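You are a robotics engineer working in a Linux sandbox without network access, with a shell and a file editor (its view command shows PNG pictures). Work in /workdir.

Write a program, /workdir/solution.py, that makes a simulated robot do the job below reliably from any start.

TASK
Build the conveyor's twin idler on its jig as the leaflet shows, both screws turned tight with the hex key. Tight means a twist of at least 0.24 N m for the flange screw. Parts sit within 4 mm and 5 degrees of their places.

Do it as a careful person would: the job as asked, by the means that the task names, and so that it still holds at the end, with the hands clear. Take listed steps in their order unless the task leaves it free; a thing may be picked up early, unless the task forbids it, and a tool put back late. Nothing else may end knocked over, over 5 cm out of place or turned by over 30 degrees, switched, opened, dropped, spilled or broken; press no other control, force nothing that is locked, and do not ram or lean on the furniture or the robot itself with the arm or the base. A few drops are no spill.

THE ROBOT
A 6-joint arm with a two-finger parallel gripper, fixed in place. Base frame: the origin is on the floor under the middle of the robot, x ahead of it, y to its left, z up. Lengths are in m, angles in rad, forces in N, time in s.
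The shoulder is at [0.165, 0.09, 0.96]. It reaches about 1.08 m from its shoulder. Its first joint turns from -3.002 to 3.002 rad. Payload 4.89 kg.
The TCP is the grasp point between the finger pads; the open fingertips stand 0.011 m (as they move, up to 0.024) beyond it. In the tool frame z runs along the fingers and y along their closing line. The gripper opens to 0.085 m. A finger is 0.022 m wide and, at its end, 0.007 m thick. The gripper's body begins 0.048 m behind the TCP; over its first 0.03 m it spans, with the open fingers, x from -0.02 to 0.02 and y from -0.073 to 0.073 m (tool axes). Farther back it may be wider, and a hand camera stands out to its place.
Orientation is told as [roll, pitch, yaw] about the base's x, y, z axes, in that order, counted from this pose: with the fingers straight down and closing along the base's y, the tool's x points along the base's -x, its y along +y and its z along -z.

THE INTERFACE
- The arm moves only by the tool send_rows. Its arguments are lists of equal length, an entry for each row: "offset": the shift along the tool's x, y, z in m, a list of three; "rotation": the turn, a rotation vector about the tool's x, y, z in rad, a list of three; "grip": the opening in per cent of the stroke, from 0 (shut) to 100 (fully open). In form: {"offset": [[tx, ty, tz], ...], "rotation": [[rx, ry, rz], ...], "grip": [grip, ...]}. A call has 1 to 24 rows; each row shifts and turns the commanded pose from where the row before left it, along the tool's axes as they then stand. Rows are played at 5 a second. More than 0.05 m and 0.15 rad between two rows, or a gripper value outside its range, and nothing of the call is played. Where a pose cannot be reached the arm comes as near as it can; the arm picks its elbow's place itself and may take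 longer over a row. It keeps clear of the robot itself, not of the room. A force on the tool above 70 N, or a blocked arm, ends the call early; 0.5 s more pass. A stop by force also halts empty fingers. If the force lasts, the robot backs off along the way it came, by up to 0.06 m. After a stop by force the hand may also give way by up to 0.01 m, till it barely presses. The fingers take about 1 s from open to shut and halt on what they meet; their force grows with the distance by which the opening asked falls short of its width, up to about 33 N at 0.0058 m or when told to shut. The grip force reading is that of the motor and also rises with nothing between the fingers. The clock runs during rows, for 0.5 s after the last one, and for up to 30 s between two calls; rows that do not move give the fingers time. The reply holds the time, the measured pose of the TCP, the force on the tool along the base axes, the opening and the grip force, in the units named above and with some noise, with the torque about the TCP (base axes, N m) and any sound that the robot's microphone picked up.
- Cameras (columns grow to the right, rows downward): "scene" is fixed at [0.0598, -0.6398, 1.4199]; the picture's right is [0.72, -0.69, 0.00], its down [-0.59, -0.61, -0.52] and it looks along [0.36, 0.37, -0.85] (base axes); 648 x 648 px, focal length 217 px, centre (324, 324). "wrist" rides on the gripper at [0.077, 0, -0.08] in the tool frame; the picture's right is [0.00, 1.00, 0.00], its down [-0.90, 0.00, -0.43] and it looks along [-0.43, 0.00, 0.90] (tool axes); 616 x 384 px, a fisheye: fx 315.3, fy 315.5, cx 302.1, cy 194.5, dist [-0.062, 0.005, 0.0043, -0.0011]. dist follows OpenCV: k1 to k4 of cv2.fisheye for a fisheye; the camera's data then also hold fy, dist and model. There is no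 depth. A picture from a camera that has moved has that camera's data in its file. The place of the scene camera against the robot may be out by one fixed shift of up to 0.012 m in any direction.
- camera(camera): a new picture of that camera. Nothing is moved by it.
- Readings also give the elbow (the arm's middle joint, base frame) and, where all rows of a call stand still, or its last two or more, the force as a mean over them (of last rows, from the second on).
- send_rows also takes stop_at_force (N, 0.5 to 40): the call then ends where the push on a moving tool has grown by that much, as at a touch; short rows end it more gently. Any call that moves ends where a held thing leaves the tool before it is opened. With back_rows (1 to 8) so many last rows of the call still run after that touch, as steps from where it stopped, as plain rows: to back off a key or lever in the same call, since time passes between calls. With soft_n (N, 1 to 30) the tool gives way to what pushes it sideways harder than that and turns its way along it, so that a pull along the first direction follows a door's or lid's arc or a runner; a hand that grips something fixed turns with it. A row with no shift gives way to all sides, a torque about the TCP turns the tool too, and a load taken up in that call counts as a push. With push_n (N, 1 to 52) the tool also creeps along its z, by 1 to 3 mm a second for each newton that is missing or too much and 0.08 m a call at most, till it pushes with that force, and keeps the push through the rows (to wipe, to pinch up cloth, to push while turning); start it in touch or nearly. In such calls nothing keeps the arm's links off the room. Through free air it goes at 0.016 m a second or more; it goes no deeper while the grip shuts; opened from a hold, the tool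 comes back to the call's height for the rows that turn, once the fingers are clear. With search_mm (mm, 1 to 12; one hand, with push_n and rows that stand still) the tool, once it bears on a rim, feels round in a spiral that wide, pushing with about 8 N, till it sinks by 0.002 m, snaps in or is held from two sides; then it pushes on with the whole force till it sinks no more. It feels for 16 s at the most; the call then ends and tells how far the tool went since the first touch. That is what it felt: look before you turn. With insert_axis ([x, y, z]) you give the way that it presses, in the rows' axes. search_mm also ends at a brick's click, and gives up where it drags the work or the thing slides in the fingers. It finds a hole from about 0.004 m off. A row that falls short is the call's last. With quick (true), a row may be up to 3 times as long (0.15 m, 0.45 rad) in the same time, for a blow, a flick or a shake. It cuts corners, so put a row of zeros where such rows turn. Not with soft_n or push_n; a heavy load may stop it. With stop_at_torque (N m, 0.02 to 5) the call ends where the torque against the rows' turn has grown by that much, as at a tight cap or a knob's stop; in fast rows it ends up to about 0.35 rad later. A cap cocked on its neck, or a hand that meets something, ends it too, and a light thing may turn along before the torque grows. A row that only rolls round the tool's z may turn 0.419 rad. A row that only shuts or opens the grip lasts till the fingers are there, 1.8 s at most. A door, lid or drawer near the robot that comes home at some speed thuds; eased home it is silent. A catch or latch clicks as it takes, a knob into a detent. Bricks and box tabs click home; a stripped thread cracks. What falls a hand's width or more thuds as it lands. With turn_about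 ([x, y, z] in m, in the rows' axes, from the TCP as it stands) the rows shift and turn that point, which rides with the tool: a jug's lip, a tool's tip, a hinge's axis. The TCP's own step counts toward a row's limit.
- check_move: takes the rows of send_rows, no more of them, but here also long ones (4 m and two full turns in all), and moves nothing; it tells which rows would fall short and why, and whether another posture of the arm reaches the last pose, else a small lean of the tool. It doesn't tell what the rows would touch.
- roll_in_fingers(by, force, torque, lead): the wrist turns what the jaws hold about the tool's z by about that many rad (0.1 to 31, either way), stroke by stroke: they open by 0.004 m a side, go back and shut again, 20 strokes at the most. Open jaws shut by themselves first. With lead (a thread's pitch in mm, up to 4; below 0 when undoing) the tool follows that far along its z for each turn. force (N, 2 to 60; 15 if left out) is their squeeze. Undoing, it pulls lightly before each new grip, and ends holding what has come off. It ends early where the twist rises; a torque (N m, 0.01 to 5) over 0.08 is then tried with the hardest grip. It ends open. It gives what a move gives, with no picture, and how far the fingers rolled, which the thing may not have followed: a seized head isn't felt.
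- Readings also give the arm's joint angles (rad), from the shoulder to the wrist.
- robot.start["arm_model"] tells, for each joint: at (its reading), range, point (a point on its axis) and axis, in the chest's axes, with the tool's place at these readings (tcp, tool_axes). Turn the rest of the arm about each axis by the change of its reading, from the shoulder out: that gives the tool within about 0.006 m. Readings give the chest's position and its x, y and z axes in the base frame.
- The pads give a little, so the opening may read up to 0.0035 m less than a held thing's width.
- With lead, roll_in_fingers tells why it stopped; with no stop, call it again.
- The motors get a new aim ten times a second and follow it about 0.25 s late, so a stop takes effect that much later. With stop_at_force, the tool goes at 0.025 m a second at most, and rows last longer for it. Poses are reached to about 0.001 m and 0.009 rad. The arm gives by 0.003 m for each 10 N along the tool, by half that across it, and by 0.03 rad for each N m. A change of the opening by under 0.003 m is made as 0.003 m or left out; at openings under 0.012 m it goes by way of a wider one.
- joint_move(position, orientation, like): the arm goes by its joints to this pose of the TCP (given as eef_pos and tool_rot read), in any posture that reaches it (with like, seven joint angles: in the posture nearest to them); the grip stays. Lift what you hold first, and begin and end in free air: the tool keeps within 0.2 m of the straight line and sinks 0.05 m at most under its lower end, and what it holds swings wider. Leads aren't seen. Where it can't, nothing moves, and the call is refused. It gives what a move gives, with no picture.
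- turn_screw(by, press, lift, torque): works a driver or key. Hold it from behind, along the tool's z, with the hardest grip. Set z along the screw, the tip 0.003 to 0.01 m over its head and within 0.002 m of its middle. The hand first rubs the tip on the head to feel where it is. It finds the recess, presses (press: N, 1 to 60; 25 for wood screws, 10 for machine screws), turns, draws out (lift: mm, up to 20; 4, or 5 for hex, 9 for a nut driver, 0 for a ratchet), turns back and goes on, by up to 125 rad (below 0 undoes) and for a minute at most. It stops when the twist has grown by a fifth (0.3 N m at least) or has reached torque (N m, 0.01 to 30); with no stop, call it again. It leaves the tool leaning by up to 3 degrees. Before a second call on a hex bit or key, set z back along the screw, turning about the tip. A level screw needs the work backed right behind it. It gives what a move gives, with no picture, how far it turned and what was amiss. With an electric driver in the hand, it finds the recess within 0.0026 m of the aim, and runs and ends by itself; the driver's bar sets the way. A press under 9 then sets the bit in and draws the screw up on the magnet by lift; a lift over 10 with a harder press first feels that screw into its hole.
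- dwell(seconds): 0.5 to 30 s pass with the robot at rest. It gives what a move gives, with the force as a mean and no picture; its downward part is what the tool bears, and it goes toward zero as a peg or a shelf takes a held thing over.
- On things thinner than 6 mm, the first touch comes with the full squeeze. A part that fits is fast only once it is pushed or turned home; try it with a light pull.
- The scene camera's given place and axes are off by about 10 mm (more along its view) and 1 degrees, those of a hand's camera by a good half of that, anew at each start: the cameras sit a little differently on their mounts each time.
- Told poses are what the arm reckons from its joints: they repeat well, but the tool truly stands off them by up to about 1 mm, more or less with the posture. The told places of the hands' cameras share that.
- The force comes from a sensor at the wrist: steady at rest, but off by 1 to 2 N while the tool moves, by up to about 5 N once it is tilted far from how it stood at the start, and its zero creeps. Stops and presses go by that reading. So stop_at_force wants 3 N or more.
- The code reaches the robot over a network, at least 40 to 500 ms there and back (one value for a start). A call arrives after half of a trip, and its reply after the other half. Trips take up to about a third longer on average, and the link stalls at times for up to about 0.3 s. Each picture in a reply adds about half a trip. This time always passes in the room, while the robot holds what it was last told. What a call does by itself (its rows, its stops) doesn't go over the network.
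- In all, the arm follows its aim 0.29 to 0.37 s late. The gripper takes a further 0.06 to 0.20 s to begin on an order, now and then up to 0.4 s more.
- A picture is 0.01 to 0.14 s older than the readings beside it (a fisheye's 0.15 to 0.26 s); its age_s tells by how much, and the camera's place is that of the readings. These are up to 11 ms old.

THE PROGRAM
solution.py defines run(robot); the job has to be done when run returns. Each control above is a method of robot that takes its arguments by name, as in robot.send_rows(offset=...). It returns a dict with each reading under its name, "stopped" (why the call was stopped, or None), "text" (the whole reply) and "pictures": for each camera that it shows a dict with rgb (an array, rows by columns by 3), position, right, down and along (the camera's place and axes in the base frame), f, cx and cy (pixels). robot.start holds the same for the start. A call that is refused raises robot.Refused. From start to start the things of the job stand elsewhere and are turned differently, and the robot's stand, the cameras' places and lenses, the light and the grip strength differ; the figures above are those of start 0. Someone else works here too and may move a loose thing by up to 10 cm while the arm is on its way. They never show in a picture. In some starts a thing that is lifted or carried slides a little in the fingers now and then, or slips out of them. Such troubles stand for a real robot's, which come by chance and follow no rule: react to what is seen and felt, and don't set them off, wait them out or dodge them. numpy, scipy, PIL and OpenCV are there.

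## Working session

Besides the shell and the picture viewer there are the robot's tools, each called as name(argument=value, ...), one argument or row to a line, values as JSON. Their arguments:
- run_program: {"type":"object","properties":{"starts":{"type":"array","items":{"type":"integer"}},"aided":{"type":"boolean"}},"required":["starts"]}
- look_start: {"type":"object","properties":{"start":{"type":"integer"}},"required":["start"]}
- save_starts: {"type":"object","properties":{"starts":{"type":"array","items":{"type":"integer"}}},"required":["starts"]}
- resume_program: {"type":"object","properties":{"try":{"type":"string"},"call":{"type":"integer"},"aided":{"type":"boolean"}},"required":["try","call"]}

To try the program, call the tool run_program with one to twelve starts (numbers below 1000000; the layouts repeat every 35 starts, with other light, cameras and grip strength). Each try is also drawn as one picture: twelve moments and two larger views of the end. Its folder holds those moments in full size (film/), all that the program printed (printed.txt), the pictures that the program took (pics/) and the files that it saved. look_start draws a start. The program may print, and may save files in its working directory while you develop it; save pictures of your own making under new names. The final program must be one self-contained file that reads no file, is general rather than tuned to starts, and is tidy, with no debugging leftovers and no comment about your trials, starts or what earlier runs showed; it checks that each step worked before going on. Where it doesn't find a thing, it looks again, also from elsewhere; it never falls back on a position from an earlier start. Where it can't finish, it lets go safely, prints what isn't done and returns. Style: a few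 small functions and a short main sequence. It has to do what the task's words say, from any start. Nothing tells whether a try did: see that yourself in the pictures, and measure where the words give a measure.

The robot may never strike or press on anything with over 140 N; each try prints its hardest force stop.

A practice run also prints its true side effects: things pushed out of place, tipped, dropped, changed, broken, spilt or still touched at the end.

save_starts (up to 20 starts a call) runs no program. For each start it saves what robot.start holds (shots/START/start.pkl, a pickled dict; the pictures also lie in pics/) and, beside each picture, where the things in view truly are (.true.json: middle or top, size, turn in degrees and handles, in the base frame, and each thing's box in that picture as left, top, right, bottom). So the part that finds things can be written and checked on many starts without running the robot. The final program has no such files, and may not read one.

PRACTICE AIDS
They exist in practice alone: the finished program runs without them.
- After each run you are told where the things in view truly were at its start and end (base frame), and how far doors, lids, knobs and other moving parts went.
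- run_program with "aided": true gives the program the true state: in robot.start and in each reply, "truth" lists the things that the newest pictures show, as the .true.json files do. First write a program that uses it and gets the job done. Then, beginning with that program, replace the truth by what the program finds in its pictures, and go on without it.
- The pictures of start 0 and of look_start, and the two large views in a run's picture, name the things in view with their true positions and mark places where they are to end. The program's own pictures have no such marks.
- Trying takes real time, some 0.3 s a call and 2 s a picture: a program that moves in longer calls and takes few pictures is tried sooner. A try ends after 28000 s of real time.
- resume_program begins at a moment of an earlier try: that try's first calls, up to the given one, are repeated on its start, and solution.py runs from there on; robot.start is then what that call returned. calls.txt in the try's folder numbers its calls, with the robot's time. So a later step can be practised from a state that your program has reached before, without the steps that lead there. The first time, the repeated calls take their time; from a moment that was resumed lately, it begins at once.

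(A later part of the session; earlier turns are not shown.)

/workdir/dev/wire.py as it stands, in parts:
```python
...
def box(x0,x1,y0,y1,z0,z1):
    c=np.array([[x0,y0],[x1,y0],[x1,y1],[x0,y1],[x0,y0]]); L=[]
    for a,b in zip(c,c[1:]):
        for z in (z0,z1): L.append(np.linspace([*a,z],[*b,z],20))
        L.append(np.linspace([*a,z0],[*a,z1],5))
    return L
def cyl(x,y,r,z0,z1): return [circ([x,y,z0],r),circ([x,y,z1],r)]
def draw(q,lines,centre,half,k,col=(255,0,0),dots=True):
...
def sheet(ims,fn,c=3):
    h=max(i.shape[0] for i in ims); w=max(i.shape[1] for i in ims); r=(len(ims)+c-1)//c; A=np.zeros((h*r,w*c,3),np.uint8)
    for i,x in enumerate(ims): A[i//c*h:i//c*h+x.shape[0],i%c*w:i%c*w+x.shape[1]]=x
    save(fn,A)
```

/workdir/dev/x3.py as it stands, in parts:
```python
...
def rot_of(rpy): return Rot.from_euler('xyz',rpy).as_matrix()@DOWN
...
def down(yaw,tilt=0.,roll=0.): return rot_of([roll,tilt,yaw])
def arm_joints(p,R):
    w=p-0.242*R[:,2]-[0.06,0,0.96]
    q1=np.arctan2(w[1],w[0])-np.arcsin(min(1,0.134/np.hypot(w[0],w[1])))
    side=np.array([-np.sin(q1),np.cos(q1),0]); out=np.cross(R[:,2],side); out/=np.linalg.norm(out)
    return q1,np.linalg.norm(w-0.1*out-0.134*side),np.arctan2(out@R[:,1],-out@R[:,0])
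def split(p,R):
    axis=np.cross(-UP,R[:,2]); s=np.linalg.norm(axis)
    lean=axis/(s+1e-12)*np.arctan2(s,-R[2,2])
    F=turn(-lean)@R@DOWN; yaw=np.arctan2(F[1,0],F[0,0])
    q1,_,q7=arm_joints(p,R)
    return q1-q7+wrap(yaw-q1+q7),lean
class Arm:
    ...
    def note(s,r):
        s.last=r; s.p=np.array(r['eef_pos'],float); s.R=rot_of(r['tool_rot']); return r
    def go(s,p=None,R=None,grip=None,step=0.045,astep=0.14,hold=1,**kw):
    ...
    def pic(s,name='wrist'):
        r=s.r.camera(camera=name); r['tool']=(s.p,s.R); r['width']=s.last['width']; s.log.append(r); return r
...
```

resume_program(
  try="runs/009_start18",
  call=29,
  aided=true,
)

```text
start 18: the program ran to its end; ended at 297 s after 13 calls; force stops 0; side effects: ir key is still touched; picture: runs/010_start18/film.png
truly, at the start (base frame, m): bearing block middle [0.329, -0.414, 0.727], turned -89.0 degrees; belt pulley middle [0.582, -0.393, 0.726], turned -121.0 degrees; belt pulley middle [0.65, -0.7, 0.726], turned -106.0 degrees; short spacer middle [0.344, -0.615, 0.724], turned -57.0 degrees; short spacer middle [0.382, -0.497, 0.73], turned 87.0 degrees; belt pulley middle [0.238, -0.66, 0.726], turned -121.0 degrees; belt pulley middle [0.497, -0.512, 0.732], turned -133.0 degrees; long spacer middle [0.532, -0.674, 0.73], turned 95.0 degrees; long spacer middle [0.417, -0.698, 0.73], turned 23.0 degrees; belt pulley middle [0.642, -0.495, 0.726], turned -34.0 degrees; belt pulley middle [0.245, -0.517, 0.731], turned 94.0 degrees; bearing block middle [-0.028, -0.629, 0.727], turned 15.0 degrees; guard pin middle [0.44, -0.403, 0.774], turned -180.0 degrees; flange screw middle [0.185, -0.418, 0.754], turned -180.0 degrees; flange screw middle [0.145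, -0.418, 0.754], turned -180.0 degrees; t-handle hex key middle [0.095, -0.418, 0.776], turned -90.0 degrees
truly, at the end (base frame, m): bearing block middle [0.329, -0.414, 0.727], turned -89.0 degrees; belt pulley middle [0.582, -0.393, 0.726], turned -121.0 degrees; belt pulley middle [0.65, -0.7, 0.726], turned -106.0 degrees; short spacer middle [0.344, -0.615, 0.724], turned -57.0 degrees; short spacer middle [0.382, -0.497, 0.73], turned 87.0 degrees; belt pulley middle [0.238, -0.66, 0.726], turned -121.0 degrees; belt pulley middle [0.497, -0.512, 0.732], turned -133.0 degrees; long spacer middle [0.532, -0.674, 0.73], turned 95.0 degrees; long spacer middle [0.417, -0.698, 0.73], turned 23.0 degrees; belt pulley middle [0.642, -0.495, 0.726], turned -34.0 degrees; belt pulley middle [0.245, -0.517, 0.731], turned 94.0 degrees; bearing block middle [-0.028, -0.629, 0.727], turned 15.0 degrees; guard pin middle [0.44, -0.403, 0.774], turned -180.0 degrees; flange screw middle [0.289, -0.538, 0.833], turned 179.0 degrees; flange screw middle [0.145, -0.418, 0.754], turned -180.0 degrees; t-handle hex key middle [0.289, -0.538, 0.891], turned -99.0 degrees
0.   ] [0.6, 0.6, -0.5] 0.016 
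   | clock: 185.1 | eef_pos: [0.289, -0.5363, 0.9537] | tool_rot: [-0.004, 0.0, 2.498] | wrist_force: [0.0, 0.5, -1.2] | torque: [-0.06, -0.01, -0.01] | width: 0.016 | gripper_force: 25.8 | turned: 6.301
   truth turned {'name': 'flange screw', 'centre': [0.289, -0.538, 0.836], 'size': [0.021, 0.021, 0.02], 'yaw': 173.0, 'tilt': 0, 'foot_top_z': [0.826, 0.846]}
   truth turned {'name': 't-handle hex key', 'centre': [0.289, -0.537, 0.9], 'size': [0.07, 0.016, 0.105], 'yaw': 143.0, 'tilt': 0, 'foot_top_z': [0.847, 0.952]}
go [ 0.289  -0.5375  0.961 ] err [-0.4 -0.1  0.9] [ 0.     0.002 -0.003] [0.5, 0.4, -0.4] 0.016 
   | clock: 248.4 | eef_pos: [0.2893, -0.5372, 0.9517] | tool_rot: [-0.005, -0.005, 2.541] | wrist_force: [0.2, 0.6, -0.5] | torque: [-0.09, 0.04, -0.01] | width: 0.016 | gripper_force: 26.3 | turned: 6.126
   truth turned {'name': 'flange screw', 'centre': [0.289, -0.538, 0.834], 'size': [0.021, 0.021, 0.02], 'yaw': 1.0, 'tilt': 0, 'foot_top_z': [0.824, 0.844]}
   truth turned {'name': 't-handle hex key', 'centre': [0.289, -0.538, 0.898], 'size': [0.07, 0.016, 0.105], 'yaw': 146.0, 'tilt': 0, 'foot_top_z': [0.845, 0.95]}
go [ 0.289  -0.5375  0.961 ] err [ 0.1 -0.5  0.1] [ 0.002  0.004 -0.003] [0.4, 0.1, -0.5] 0.016 
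   | clock: 285.0 | eef_pos: [0.2892, -0.5375, 0.9449] | tool_rot: [-0.003, -0.006, -1.635] | wrist_force: [-0.1, 0.8, 0.6] | torque: [-0.1, 0.02, -0.01] | width: 0.016 | gripper_force: 25.9 | turned: 1.117 | stopped: the twist has grown
   truth turned {'name': 'flange screw', 'centre': [0.289, -0.538, 0.833], 'size': [0.021, 0.021, 0.02], 'yaw': -177.0, 'tilt': 0, 'foot_top_z': [0.823, 0.843]}
   truth turned {'name': 't-handle hex key', 'centre': [0.289, -0.538, 0.891], 'size': [0.07, 0.016, 0.105], 'yaw': -93.0, 'tilt': 0, 'foot_top_z': [0.838, 0.943]}
go [ 0.289  -0.5375  0.961 ] err [ 0.3 -0.1 -0.1] [ 0.003  0.002 -0.   ] [0.1, 0.4, -1.0] 0.016 
   | clock: 297.3 | eef_pos: [0.2897, -0.5369, 0.9445] | tool_rot: [-0.003, -0.011, -1.747] | wrist_force: [-0.6, -0.2, 0.0] | torque: [0.0, 0.05, 0.3] | width: 0.0164 | gripper_force: 25.7 | turned: 0.052 | stopped: the twist has grown
   truth turned {'name': 'flange screw', 'centre': [0.289, -0.538, 0.833], 'size': [0.021, 0.021, 0.02], 'yaw': 179.0, 'tilt': 0, 'foot_top_z': [0.823, 0.843]}
   truth turned {'name': 't-handle hex key', 'centre': [0.289, -0.538, 0.891], 'size': [0.07, 0.016, 0.105], 'yaw': -99.0, 'tilt': 0, 'foot_top_z': [0.838, 0.943]}
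```

```bash
cd /workdir; cat $(ls -d runs/*|tail -1)/printed.txt | cut -c1-600
```

```text
go [ 0.289  -0.5375  0.961 ] err [ 0.4  0.  -1. ] [ 0.003 -0.002 -0.   ] [0.6, 0.6, -0.5] 0.016 
   | clock: 185.1 | eef_pos: [0.289, -0.5363, 0.9537] | tool_rot: [-0.004, 0.0, 2.498] | wrist_force: [0.0, 0.5, -1.2] | torque: [-0.06, -0.01, -0.01] | width: 0.016 | gripper_force: 25.8 | turned: 6.301
   truth turned {'name': 'flange screw', 'centre': [0.289, -0.538, 0.836], 'size': [0.021, 0.021, 0.02], 'yaw': 173.0, 'tilt': 0, 'foot_top_z': [0.826, 0.846]}
   truth turned {'name': 't-handle hex key', 'centre': [0.289, -0.537, 0.9], 'size': [0.07, 0.016, 0.105], 'yaw': 143.0, 'tilt': 0, 'foot_top_z': [0.847, 0.952]}
go [ 0.289  -0.5375  0.961 ] err [-0.4 -0.1  0.9] [ 0.     0.002 -0.003] [0.5, 0.4, -0.4] 0.016 
   | clock: 248.4 | eef_pos: [0.2893, -0.5372, 0.9517] | tool_rot: [-0.005, -0.005, 2.541] | wrist_force: [0.2, 0.6, -0.5] | torque: [-0.09, 0.04, -0.01] | width: 0.016 | gripper_force: 26.3 | turned: 6.126
   truth turned {'name': 'flange screw', 'centre': [0.289, -0.538, 0.834], 'size': [0.021, 0.021, 0.02], 'yaw': 1.0, 'tilt': 0, 'foot_top_z': [0.824, 0.844]}
   truth turned {'name': 't-handle hex key', 'centre': [0.289, -0.538, 0.898], 'size': [0.07, 0.016, 0.105], 'yaw': 146.0, 'tilt': 0, 'foot_top_z': [0.845, 0.95]}
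go [ 0.289  -0.5375  0.961 ] err [ 0.1 -0.5  0.1] [ 0.002  0.004 -0.003] [0.4, 0.1, -0.5] 0.016 
   | clock: 285.0 | eef_pos: [0.2892, -0.5375, 0.9449] | tool_rot: [-0.003, -0.006, -1.635] | wrist_force: [-0.1, 0.8, 0.6] | torque: [-0.1, 0.02, -0.01] | width: 0.016 | gripper_force: 25.9 | turned: 1.117 | stopped: the twist has grown
   truth turned {'name': 'flange screw', 'centre': [0.289, -0.538, 0.833], 'size': [0.021, 0.021, 0.02], 'yaw': -177.0, 'tilt': 0, 'foot_top_z': [0.823, 0.843]}
   truth turned {'name': 't-handle hex key', 'centre': [0.289, -0.538, 0.891], 'size': [0.07, 0.016, 0.105], 'yaw': -93.0, 'tilt': 0, 'foot_top_z': [0.838, 0.943]}
go [ 0.289  -0.5375  0.961 ] err [ 0.3 -0.1 -0.1] [ 0.003  0.002 -0.   ] [0.1, 0.4, -1.0] 0.016 
   | clock: 297.3 | eef_pos: [0.2897, -0.5369, 0.9445] | tool_rot: [-0.003, -0.011, -1.747] | wrist_force: [-0.6, -0.2, 0.0] | torque: [0.0, 0.05, 0.3] | width: 0.0164 | gripper_force: 25.7 | turned: 0.052 | stopped: the twist has grown
   truth turned {'name': 'flange screw', 'centre': [0.289, -0.538, 0.833], 'size': [0.021, 0.021, 0.02], 'yaw': 179.0, 'tilt': 0, 'foot_top_z': [0.823, 0.843]}
   truth turned {'name': 't-handle hex key', 'centre': [0.289, -0.538, 0.891], 'size': [0.07, 0.016, 0.105], 'yaw': -99.0, 'tilt': 0, 'foot_top_z': [0.838, 0.943]}
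```

```bash
cd /workdir
cat dev/base.py > dev/x3.py; cat >> dev/x3.py <<'E'
def run(robot):
    a=Arm(robot); a.grip=0
    try: work(a,robot)
    finally: pickle.dump(a.log,open('log.pkl','wb'))
O=np.array([0.325,-0.5375,0.72]); Y=-np.pi/2
def show(a,name):
    r=a.pic()
    for t in r.get('truth',[]):
        if np.linalg.norm(np.array(t['centre'][:2])-a.p[:2])<0.03: print('   truth',name,t['name'],t['centre'],t['yaw'],t['tilt'],t['foot_top_z'])
def brief(r):
    print('   |',' | '.join(l for l in r['text'].split('\n') if not l.startswith(('chest','elbow','joint'))))
def roll(a,by,step,**kw):
    n=int(np.ceil(abs(by)/step-1e-6))
    r=a.note(a.r.send_rows(offset=[[0,0,0]]*n,rotation=[[0,0,by/n]]*n,grip=[a.grip]*n,**kw)); brief(r); return r
def work(a,robot):
    S=O+[-0.036,0,0]
    a.note(robot.dwell(seconds=0.5))
    q1=arm_joints(a.p,a.R)[0]; y0=q1+2.65
    a.go(S+[0,0,0.243],down(y0))
    a.go(S+[0,0,0.22],step=0.002,stop_at_force=4,hold=0); brief(a.last)
    for i in range(8):
        r=roll(a,5.236,0.403 if i<5 else 0.22,push_n=6,stop_at_torque=0.12)
        if i in (0,4) or r['stopped']: show(a,'turned')
        if r['stopped']: break
        z=a.p[2]
        a.go(a.p+[0,0,0.009],hold=0); roll(a,-5.236,0.403)
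        a.go([S[0],S[1],z],down(y0),step=0.002,stop_at_force=5,hold=0)
    roll(a,-0.15,0.1)
    for i in range(22):
        r=a.note(robot.send_rows(offset=[[0,0,0]]*3,rotation=[[0,0,0.04],[0,0,0],[0,0,0]],grip=[0]*3)); print(r['tool_rot'],r['torque'],r['wrist_force'],r['width'],r.get('sound'), r['stopped'])
        if i%5==0: show(a,'t')
E
cp dev/x3.py solution.py
```

```text
(no output)
```

resume_program(
  try="runs/009_start18",
  call=28,
  aided=true,
)

```text
start 18: the program ran to its end; ended at 159 s after 59 calls; force stops 0; side effects: ir key is still touched; picture: runs/011_start18/film.png
truly, at the start (base frame, m): bearing block middle [0.329, -0.414, 0.727], turned -89.0 degrees; belt pulley middle [0.582, -0.393, 0.726], turned -121.0 degrees; belt pulley middle [0.65, -0.7, 0.726], turned -106.0 degrees; short spacer middle [0.344, -0.615, 0.724], turned -57.0 degrees; short spacer middle [0.382, -0.497, 0.73], turned 87.0 degrees; belt pulley middle [0.238, -0.66, 0.726], turned -121.0 degrees; belt pulley middle [0.497, -0.512, 0.732], turned -133.0 degrees; long spacer middle [0.532, -0.674, 0.73], turned 95.0 degrees; long spacer middle [0.417, -0.698, 0.73], turned 23.0 degrees; belt pulley middle [0.642, -0.495, 0.726], turned -34.0 degrees; belt pulley middle [0.245, -0.517, 0.731], turned 94.0 degrees; bearing block middle [-0.028, -0.629, 0.727], turned 15.0 degrees; guard pin middle [0.44, -0.403, 0.774], turned -180.0 degrees; flange screw middle [0.185, -0.418, 0.754], turned -180.0 degrees; flange screw middle [0.145, -0.418, 0.754], turned -180.0 degrees; t-handle hex key middle [0.095, -0.418, 0.776], turned -90.0 degrees
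truly, at the end (base frame, m): bearing block middle [0.329, -0.414, 0.727], turned -89.0 degrees; belt pulley middle [0.65, -0.7, 0.726], turned -106.0 degrees; short spacer middle [0.344, -0.615, 0.724], turned -57.0 degrees; short spacer middle [0.382, -0.497, 0.73], turned 87.0 degrees; belt pulley middle [0.238, -0.66, 0.726], turned -121.0 degrees; belt pulley middle [0.497, -0.512, 0.732], turned -133.0 degrees; long spacer middle [0.532, -0.674, 0.73], turned 95.0 degrees; long spacer middle [0.417, -0.698, 0.73], turned 23.0 degrees; belt pulley middle [0.642, -0.495, 0.726], turned -34.0 degrees; belt pulley middle [0.245, -0.517, 0.731], turned 94.0 degrees; bearing block middle [-0.028, -0.629, 0.727], turned 15.0 degrees; guard pin middle [0.44, -0.403, 0.774], turned -180.0 degrees; flange screw middle [0.289, -0.538, 0.833], turned 178.0 degrees; flange screw middle [0.145, -0.418, 0.754], turned -180.0 degrees; t-handle hex key middle [0.289, -0.538, 0.891], turned 18.0 degrees; leaflet middle [0.395, -0.841, 0.853], turned -177.0 degrees
: [0.2891, -0.5376, 0.9449] | tool_rot: [0.0, 0.002, 0.85] | wrist_force: [0.8, 0.9, -0.1] | torque: [-0.12, 0.07, -0.18] | width: 0.016 | gripper_force: 26.0
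[0.0, 0.002, 0.815] [-0.07, -0.02, -0.01] [-0.1, 0.5, -0.4] 0.016 None None
   truth t flange screw [0.289, -0.538, 0.833] -170.0 0 [0.823, 0.843]
   truth t t-handle hex key [0.289, -0.538, 0.891] 47.0 0 [0.838, 0.944]
[0.0, 0.002, 0.775] [-0.06, 0.02, -0.01] [0.2, 0.3, -0.2] 0.016 None None
[0.0, 0.002, 0.738] [-0.05, -0.02, -0.01] [-0.3, 0.3, 0.0] 0.016 None None
[0.0, 0.002, 0.698] [-0.09, 0.07, -0.01] [0.5, 0.5, -0.1] 0.016 None None
[0.0, 0.002, 0.653] [-0.08, 0.03, 0.0] [0.2, 0.7, 0.1] 0.016 None None
[0.0, 0.002, 0.618] [-0.07, -0.02, -0.01] [-0.2, 0.7, -0.2] 0.016 None None
   truth t flange screw [0.289, -0.538, 0.833] -170.0 0 [0.823, 0.843]
   truth t t-handle hex key [0.289, -0.538, 0.891] 35.0 0 [0.838, 0.944]
[0.0, 0.002, 0.578] [-0.15, -0.03, -0.01] [-0.2, 1.1, 0.1] 0.016 None None
[0.0, 0.003, 0.541] [-0.08, 0.05, 0.36] [0.3, 0.8, 0.2] 0.016 None None
[0.0, 0.003, 0.494] [-0.1, 0.02, 0.4] [-0.1, 0.9, -0.2] 0.016 None None
[0.0, 0.003, 0.459] [-0.09, 0.0, 0.44] [-0.2, 0.7, -0.2] 0.016 None None
[0.0, 0.003, 0.415] [-0.04, 0.13, 0.44] [0.7, 0.3, 0.0] 0.016 None None
   truth t flange screw [0.289, -0.538, 0.833] -177.0 0 [0.823, 0.843]
   truth t t-handle hex key [0.289, -0.538, 0.891] 24.0 0 [0.838, 0.943]
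[0.0, 0.005, 0.379] [-0.1, 0.04, 0.44] [0.0, 0.7, 0.2] 0.016 None None
[0.0, 0.005, 0.338] [-0.08, 0.07, 0.65] [0.2, 0.6, -0.3] 0.0164 None None
[0.0, 0.005, 0.3] [-0.11, 0.08, 0.8] [0.5, 0.9, 0.1] 0.0167 None None
[0.0, 0.005, 0.258] [-0.08, 0.04, 0.84] [0.3, 0.6, -0.2] 0.018 None None
[0.0, 0.005, 0.22] [-0.09, 0.02, 0.89] [-0.1, 0.2, -0.2] 0.0187 None None
   truth t flange screw [0.289, -0.538, 0.833] 179.0 0 [0.823, 0.843]
   truth t t-handle hex key [0.289, -0.538, 0.891] 20.0 0 [0.838, 0.943]
[0.0, 0.005, 0.176] [0.0, 0.05, 0.94] [-0.6, 0.3, 0.0] 0.0196 None None
[-0.002, 0.002, 0.137] [-0.06, 0.02, 1.01] [-0.5, 0.7, -0.3] 0.0203 None None
[0.0, 0.004, 0.096] [-0.14, 0.11, 1.06] [0.2, 0.9, -0.3] 0.0216 None None
[0.0, 0.003, 0.058] [-0.11, -0.03, 1.12] [-0.6, 0.7, -3.0] 0.0223 None None
[0.0, 0.005, 0.021] [-0.1, -0.09, 1.19] [-1.1, 0.6, -3.3] 0.0236 None None
   truth t flange screw [0.289, -0.538, 0.833] 178.0 0 [0.823, 0.843]
   truth t t-handle hex key [0.289, -0.538, 0.891] 19.0 0 [0.838, 0.944]
[0.0, 0.005, -0.017] [-0.17, 0.02, 1.28] [-0.6, 1.2, -3.2] 0.0245 None None
```

```bash
cd /workdir; cat $(ls -d runs/*|tail -1)/printed.txt | cut -c1-300 | sed 's/gripper_force/gf/;s/wrist_force/F/' | head -34
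```

```text
go [ 0.289  -0.5375  0.963 ] err [-0.4 -0.2  0.6] [ 0.001 -0.003 -0.005] [0.1, 0.3, -0.4] 0.016 
go [ 0.289  -0.5375  0.94  ] err [-0.   0.1 11.5] [ 0.002 -0.001 -0.001] [0.3, 0.6, -0.1] 0.016 stopped in row 8: the force on the tool changed by as much a
   | clock: 70.2 | eef_pos: [0.289, -0.5374, 0.9515] | tool_rot: [-0.002, -0.004, 1.245] | F: [0.3, 0.6, -0.1] | torque: [0.01, -0.06, 0.0] | width: 0.016 | gf: 25.8 | stopped in row 8: the force on the tool changed by as much as was asked; the commanded pose now lies on the row
   | clock: 73.8 | eef_pos: [0.2887, -0.5375, 0.9474] | tool_rot: [-0.005, -0.002, 2.288] | F: [0.3, 1.0, 6.4] | torque: [0.1, 0.04, 0.02] | width: 0.016 | gf: 25.4
   truth turned flange screw [0.289, -0.538, 0.839] -71.0 0 [0.829, 0.849]
   truth turned t-handle hex key [0.289, -0.538, 0.896] 131.0 0 [0.844, 0.949]
go [ 0.2887 -0.5375  0.9564] err [ 0.3  0.1 -2.5] [-0.001  0.002  0.005] [-0.1, 0.2, -1.4] 0.016 
   | clock: 78.0 | eef_pos: [0.289, -0.5376, 0.9539] | tool_rot: [-0.002, -0.002, 1.244] | F: [0.1, 0.1, -0.5] | torque: [-0.02, -0.04, 0.0] | width: 0.016 | gf: 25.3
go [ 0.289  -0.5375  0.9474] err [-0.3 -0.3  3.1] [ 0.001 -0.003  0.002] [-0.1, -0.1, 0.2] 0.016 stopped in row 4: the force on the tool changed by as much a
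   | clock: 83.3 | eef_pos: [0.2891, -0.5376, 0.9494] | tool_rot: [-0.002, 0.002, 2.299] | F: [1.1, 0.2, 4.6] | torque: [0.03, -0.09, 0.01] | width: 0.016 | gf: 25.2
go [ 0.2891 -0.5376  0.9584] err [-1.1  0.3 -2.8] [ 0.     0.    -0.002] [-0.3, 0.1, -0.8] 0.016 
   | clock: 87.5 | eef_pos: [0.2882, -0.5372, 0.9553] | tool_rot: [0.002, -0.002, 1.248] | F: [-0.1, 0.3, -0.6] | torque: [-0.04, -0.01, 0.0] | width: 0.016 | gf: 25.8
go [ 0.289  -0.5375  0.9494] err [ 0.4 -0.2  0.5] [0.001 0.003 0.006] [-1.6, 0.9, -0.2] 0.016 
   | clock: 92.4 | eef_pos: [0.2893, -0.5373, 0.9485] | tool_rot: [0.0, 0.0, 2.301] | F: [-0.9, 0.6, 3.7] | torque: [0.04, -0.01, 0.01] | width: 0.016 | gf: 25.8
go [ 0.2893 -0.5373  0.9575] err [ 0.2 -0.2 -2.4] [-0.003 -0.003  0.001] [-0.1, 0.8, -1.1] 0.016 
   | clock: 96.5 | eef_pos: [0.2898, -0.5375, 0.955] | tool_rot: [-0.003, 0.0, 1.252] | F: [-0.1, 0.2, -0.9] | torque: [-0.01, -0.02, -0.01] | width: 0.016 | gf: 26.1
go [ 0.289  -0.5375  0.9485] err [-0.3 -0.2  2.5] [ 0.001 -0.003  0.001] [0.4, 0.5, -0.1] 0.016 stopped in row 4: the force on the tool changed by as much a
   | clock: 101.8 | eef_pos: [0.2891, -0.5374, 0.9473] | tool_rot: [-0.002, 0.0, 2.297] | F: [0.3, 1.2, 4.0] | torque: [-0.03, 0.07, 0.02] | width: 0.016 | gf: 26.2
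go [ 0.2891 -0.5374  0.9563] err [ 0.1 -0.2 -1.8] [-0.001 -0.001  0.005] [0.2, -0.1, -0.6] 0.016 
   | clock: 105.9 | eef_pos: [0.2894, -0.5374, 0.9542] | tool_rot: [-0.003, 0.005, 1.253] | F: [0.5, 0.5, -0.2] | torque: [-0.06, 0.07, -0.01] | width: 0.016 | gf: 25.9
go [ 0.289  -0.5375  0.9473] err [ 0.1 -0.3  0.3] [ 0.003  0.001 -0.   ] [1.7, 0.4, 0.0] 0.016 
   | clock: 111.1 | eef_pos: [0.289, -0.5381, 0.9465] | tool_rot: [-0.005, -0.001, 2.299] | F: [1.4, 0.7, 4.2] | torque: [-0.03, -0.04, 0.02] | width: 0.016 | gf: 25.9
   truth turned flange screw [0.289, -0.538, 0.835] 169.0 0 [0.824, 0.845]
   truth turned t-handle hex key [0.289, -0.538, 0.892] 132.0 0 [0.84, 0.945]
go [ 0.289  -0.5381  0.9555] err [-0.9  0.4 -2.1] [-0.    -0.    -0.002] [0.0, -0.1, -0.7] 0.016 
   | clock: 115.4 | eef_pos: [0.2888, -0.5378, 0.9535] | tool_rot: [0.005, 0.0, 1.252] | F: [0.2, 0.6, -0.7] | torque: [-0.08, 0.03, -0.01] | width: 0.016 | gf: 25.7
go [ 0.289  -0.5375  0.9465] err [ 0.1 -0.5 -0.3] [ 0.003  0.001 -0.003] [0.6, 0.4, -0.5] 0.016 
   | clock: 122.3 | eef_pos: [0.2891, -0.538, 0.9454] | tool_rot: [-0.004, 0.001, 2.299] | F: [0.1, 1.4, 4.3] | torque: [0.02, 0.08, 0.02] | width: 0.016 | gf: 25.4
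go [ 0.2891 -0.538   0.9544] err [-0.2  0.3 -3. ] [ 0.001 -0.001 -0.002] [-0.1, 0.7, -0.7] 0.016 
   | clock: 126.4 | eef_pos: [0.2888, -0.5378, 0.9515] | tool_rot: [0.0, -0.004, 1.249] | F: [0.1, 0.5, -0.5] | torque: [-0.07, 0.02, -0.02] | width: 0.016 | gf: 25.6
go [ 0.289  -0.5375  0.9454] err [-0.2 -0.3  0.9] [ 0.003 -0.001 -0.   ] [0.6, 0.1, 0.2] 0.016 
   | clock: 129.3 | eef_pos: [0.2891, -0.5377, 0.9449] | tool_rot: [0.0, 0.002, 0.703] | F: [0.8, 1.1, 0.4] | torque: [-0.14, 0.13, 0.0] | width: 0.016 | gf: 25.8 | stopped in row 5: the torque grew by the amount asked; the commanded pose is now the measured one
   truth turned flange screw [0.289, -0.538, 0.833] -170.0 0 [0.823, 0.843]
   truth turned t-handle hex key [0.289, -0.538, 0.891] 40.0 0 [0.838, 0.944]
```

```bash
cd /workdir
cat > /tmp/h.py <<'E'
import sys; sys.path.insert(0,'/workdir/dev')
from wire import *
exec(open('/workdir/dev/base.py').read())
ims=[]
for s in (4,6,10,13,14,20):
    d=pickle.load(open(f'/workdir/shots/{s}/start.pkl','rb')); q=d['pictures']['scene']
    p=np.array(d['eef_pos']);R=rot_of(d['tool_rot']); w=0.0425;e=0.011
    M=[]
    for sg in(-1,1): M+=box(-.011,.011,sg*w,sg*(w+.008),e-.038,e)
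    M+=box(-.02,.02,-.073,.073,-.078,-.048)+cyl(0,0,.04,-.142,-.10)+cyl(0,0,.04,-.242,-.2)
    A=np.array([[0,1,0],[-.9024,0,-.4308],[-.4308,0,.9024]]).T
    M+=[m@A.T+[.077,0,-.08] for m in box(-.015,.015,-.015,.015,-.03,0)]
    M=[m@R.T+p for m in M]
    ims.append(draw(q,M,p+R@[0.02,0,-0.09],100,3))
sheet(ims,'/tmp/m.png')
E
python3 /tmp/h.py
```

```text
(no output)
```

View /tmp/m.png

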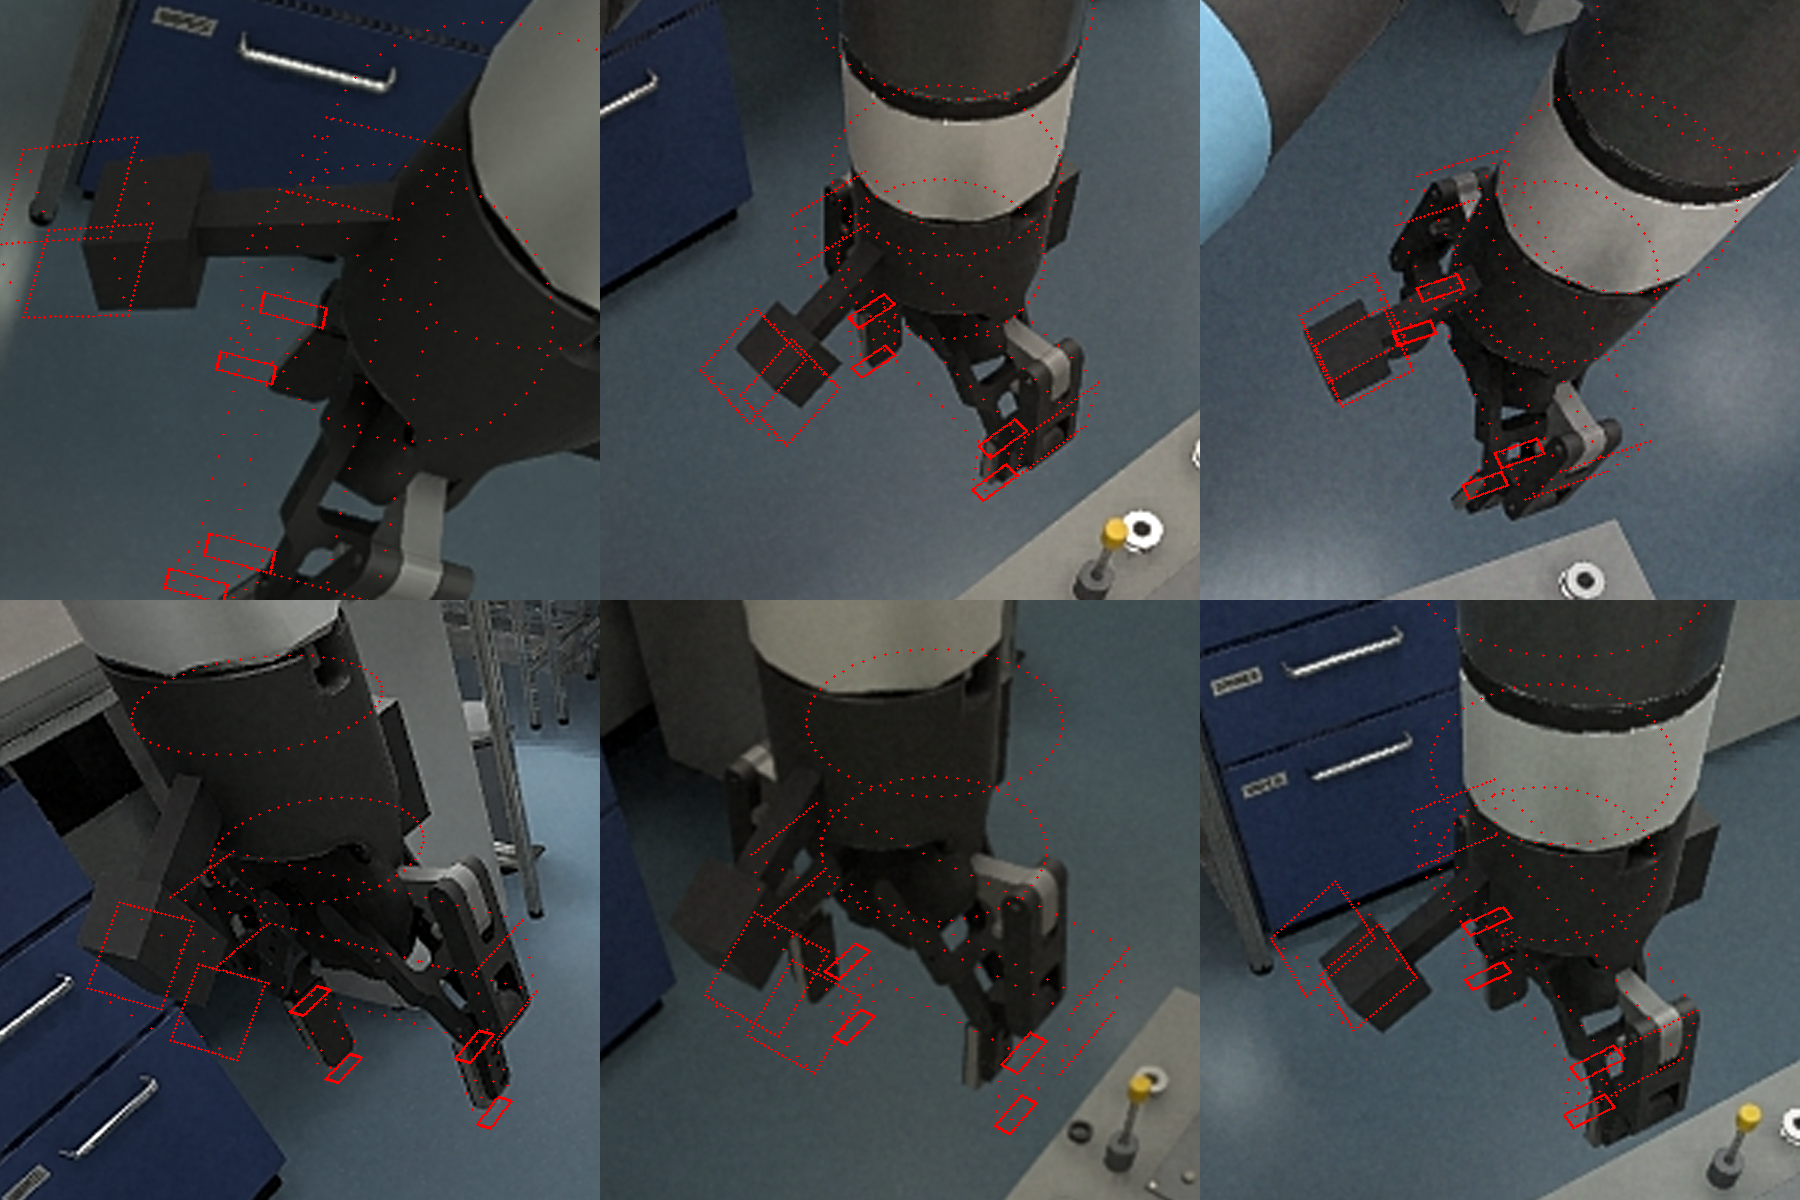

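```bash
cd /workdir && ls && ls dev runs && cat dev/base.py && cat dev/vis.py
```

```text
dev
pics
runs
shots
solution.py
start0
dev:
base.py
calib0.py
truth.py
vis.py
wire.py
x1.py
x2.py
x3.py

runs:
002_start1
004_start18
005_start18
006_start18
007_start18
008_start18
009_start18
010_start18
011_start18
import numpy as np, pickle
from scipy.spatial.transform import Rotation as Rot
DOWN=np.diag([-1.,1.,-1.]); UP=np.array([0,0,1.])
def turn(v): return Rot.from_rotvec(v).as_matrix()
def wrap(a): return (a+np.pi)%(2*np.pi)-np.pi
def rot_of(rpy): return Rot.from_euler('xyz',rpy).as_matrix()@DOWN
def rpy_of(R): return Rot.from_matrix(R@DOWN).as_euler('xyz')
def down(yaw,tilt=0.,roll=0.): return rot_of([roll,tilt,yaw])
def arm_joints(p,R):
    w=p-0.242*R[:,2]-[0.06,0,0.96]
    q1=np.arctan2(w[1],w[0])-np.arcsin(min(1,0.134/np.hypot(w[0],w[1])))
    side=np.array([-np.sin(q1),np.cos(q1),0]); out=np.cross(R[:,2],side); out/=np.linalg.norm(out)
    return q1,np.linalg.norm(w-0.1*out-0.134*side),np.arctan2(out@R[:,1],-out@R[:,0])
def split(p,R):
    axis=np.cross(-UP,R[:,2]); s=np.linalg.norm(axis)
    lean=axis/(s+1e-12)*np.arctan2(s,-R[2,2])
    F=turn(-lean)@R@DOWN; yaw=np.arctan2(F[1,0],F[0,0])
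    q1,_,q7=arm_joints(p,R)
    return q1-q7+wrap(yaw-q1+q7),lean
class Arm:
    def __init__(s,robot):
        s.r=robot; s.grip=100.; s.log=[]; s.note(robot.start)
    def note(s,r):
        s.last=r; s.p=np.array(r['eef_pos'],float); s.R=rot_of(r['tool_rot']); return r
    def go(s,p=None,R=None,grip=None,step=0.045,astep=0.14,hold=1,**kw):
        p=s.p if p is None else np.array(p,float); R=s.R if R is None else R
        if grip is not None: s.grip=grip
        assert arm_joints(p,R)[1]<0.815 and abs(arm_joints(p,R)[2])<2.9,arm_joints(p,R)
        y0,l0=split(s.p,s.R); y1,l1=split(p,R)
        n=int(max(1,np.ceil(np.linalg.norm(p-s.p)/step),np.ceil(np.hypot(y1-y0,np.linalg.norm(l1-l0))/astep)))
        off=[];rot=[];Rc=s.R
        for i in range(1,n+1):
            Rn=turn(l0+(l1-l0)*i/n)@down(y0+(y1-y0)*i/n)
            off.append((Rc.T@(p-s.p)/n).tolist()); rot.append(Rot.from_matrix(Rc.T@Rn).as_rotvec().tolist()); Rc=Rn
        off+=[[0,0,0]]*hold; rot+=[[0,0,0]]*hold
        for k in range(0,len(off),24):
            s.note(s.r.send_rows(offset=off[k:k+24],rotation=rot[k:k+24],grip=[s.grip]*len(off[k:k+24]),**kw))
            if s.last['stopped']: break
        print('go',np.round(p,4),'err',np.round(1000*(s.p-p),1),np.round(Rot.from_matrix(s.R@R.T).as_rotvec(),3),s.last['wrist_force'],s.last['width'],(s.last['stopped'] or '')[:60])
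        if s.last['stopped'] and not kw: raise RuntimeError('hit')
        return s.last
    def pic(s,name='wrist'):
        r=s.r.camera(camera=name); r['tool']=(s.p,s.R); r['width']=s.last['width']; s.log.append(r); return r
    def look(s,cam,yaw,tilt):
        R=down(yaw,tilt); s.go(np.array(cam)-R@np.array([0.077,0,-0.08]),R,hold=2); return s.pic()
    def aim(s,target,dist,yaw,tilt):
        along=down(yaw,tilt)@np.array([-0.4308,0,0.9024])
        return s.look(np.array(target)-along*dist,yaw,tilt)
import numpy as np,cv2,pickle
def project(p,X):
    X=np.asarray(X,float)-p['position']
    x=X@p['right'];y=X@p['down'];z=X@p['along']
    if 'dist' in p:
        r=np.hypot(x,y)+1e-12; t=np.arctan2(r,z); k=p['dist']; t2=t*t
        d=t*(1+t2*(k[0]+t2*(k[1]+t2*(k[2]+t2*k[3]))))/r
        return np.stack([p['cx']+p['f']*x*d,p['cy']+p['fy']*y*d],-1)
    return np.stack([p['cx']+p['f']*x/z,p['cy']+p['f']*y/z],-1)
def ortho(p,x0,x1,y0,y1,z,res):
    xs=np.arange(x0,x1,res);ys=np.arange(y1,y0,-res)
    X=np.stack(list(np.meshgrid(xs,ys))+[np.full((len(ys),len(xs)),z)],-1)
    uv=project(p,X).astype(np.float32)
    return cv2.remap(p['rgb'],uv[...,0],uv[...,1],cv2.INTER_CUBIC)
def grid(im,x0,x1,y0,y1,res,step=0.05):
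    im=im.copy()
    for x in np.arange(np.ceil(x0/step)*step,x1,step):
        u=int(round((x-x0)/res)); cv2.line(im,(u,0),(u,12),(255,0,0),1); cv2.putText(im,'%.2f'%x,(u-15,25),0,0.4,(255,0,0))
        for y in np.arange(np.ceil(y0/step)*step,y1,step):
            v=int(round((y1-y)/res)); cv2.drawMarker(im,(u,v),(255,0,0),0,7)
    for y in np.arange(np.ceil(y0/step)*step,y1,step):
        v=int(round((y1-y)/res)); cv2.putText(im,'%.2f'%y,(2,v),0,0.4,(255,0,0))
    return im
def save(fn,im): cv2.imwrite(fn,np.ascontiguousarray(im[...,::-1]))
```

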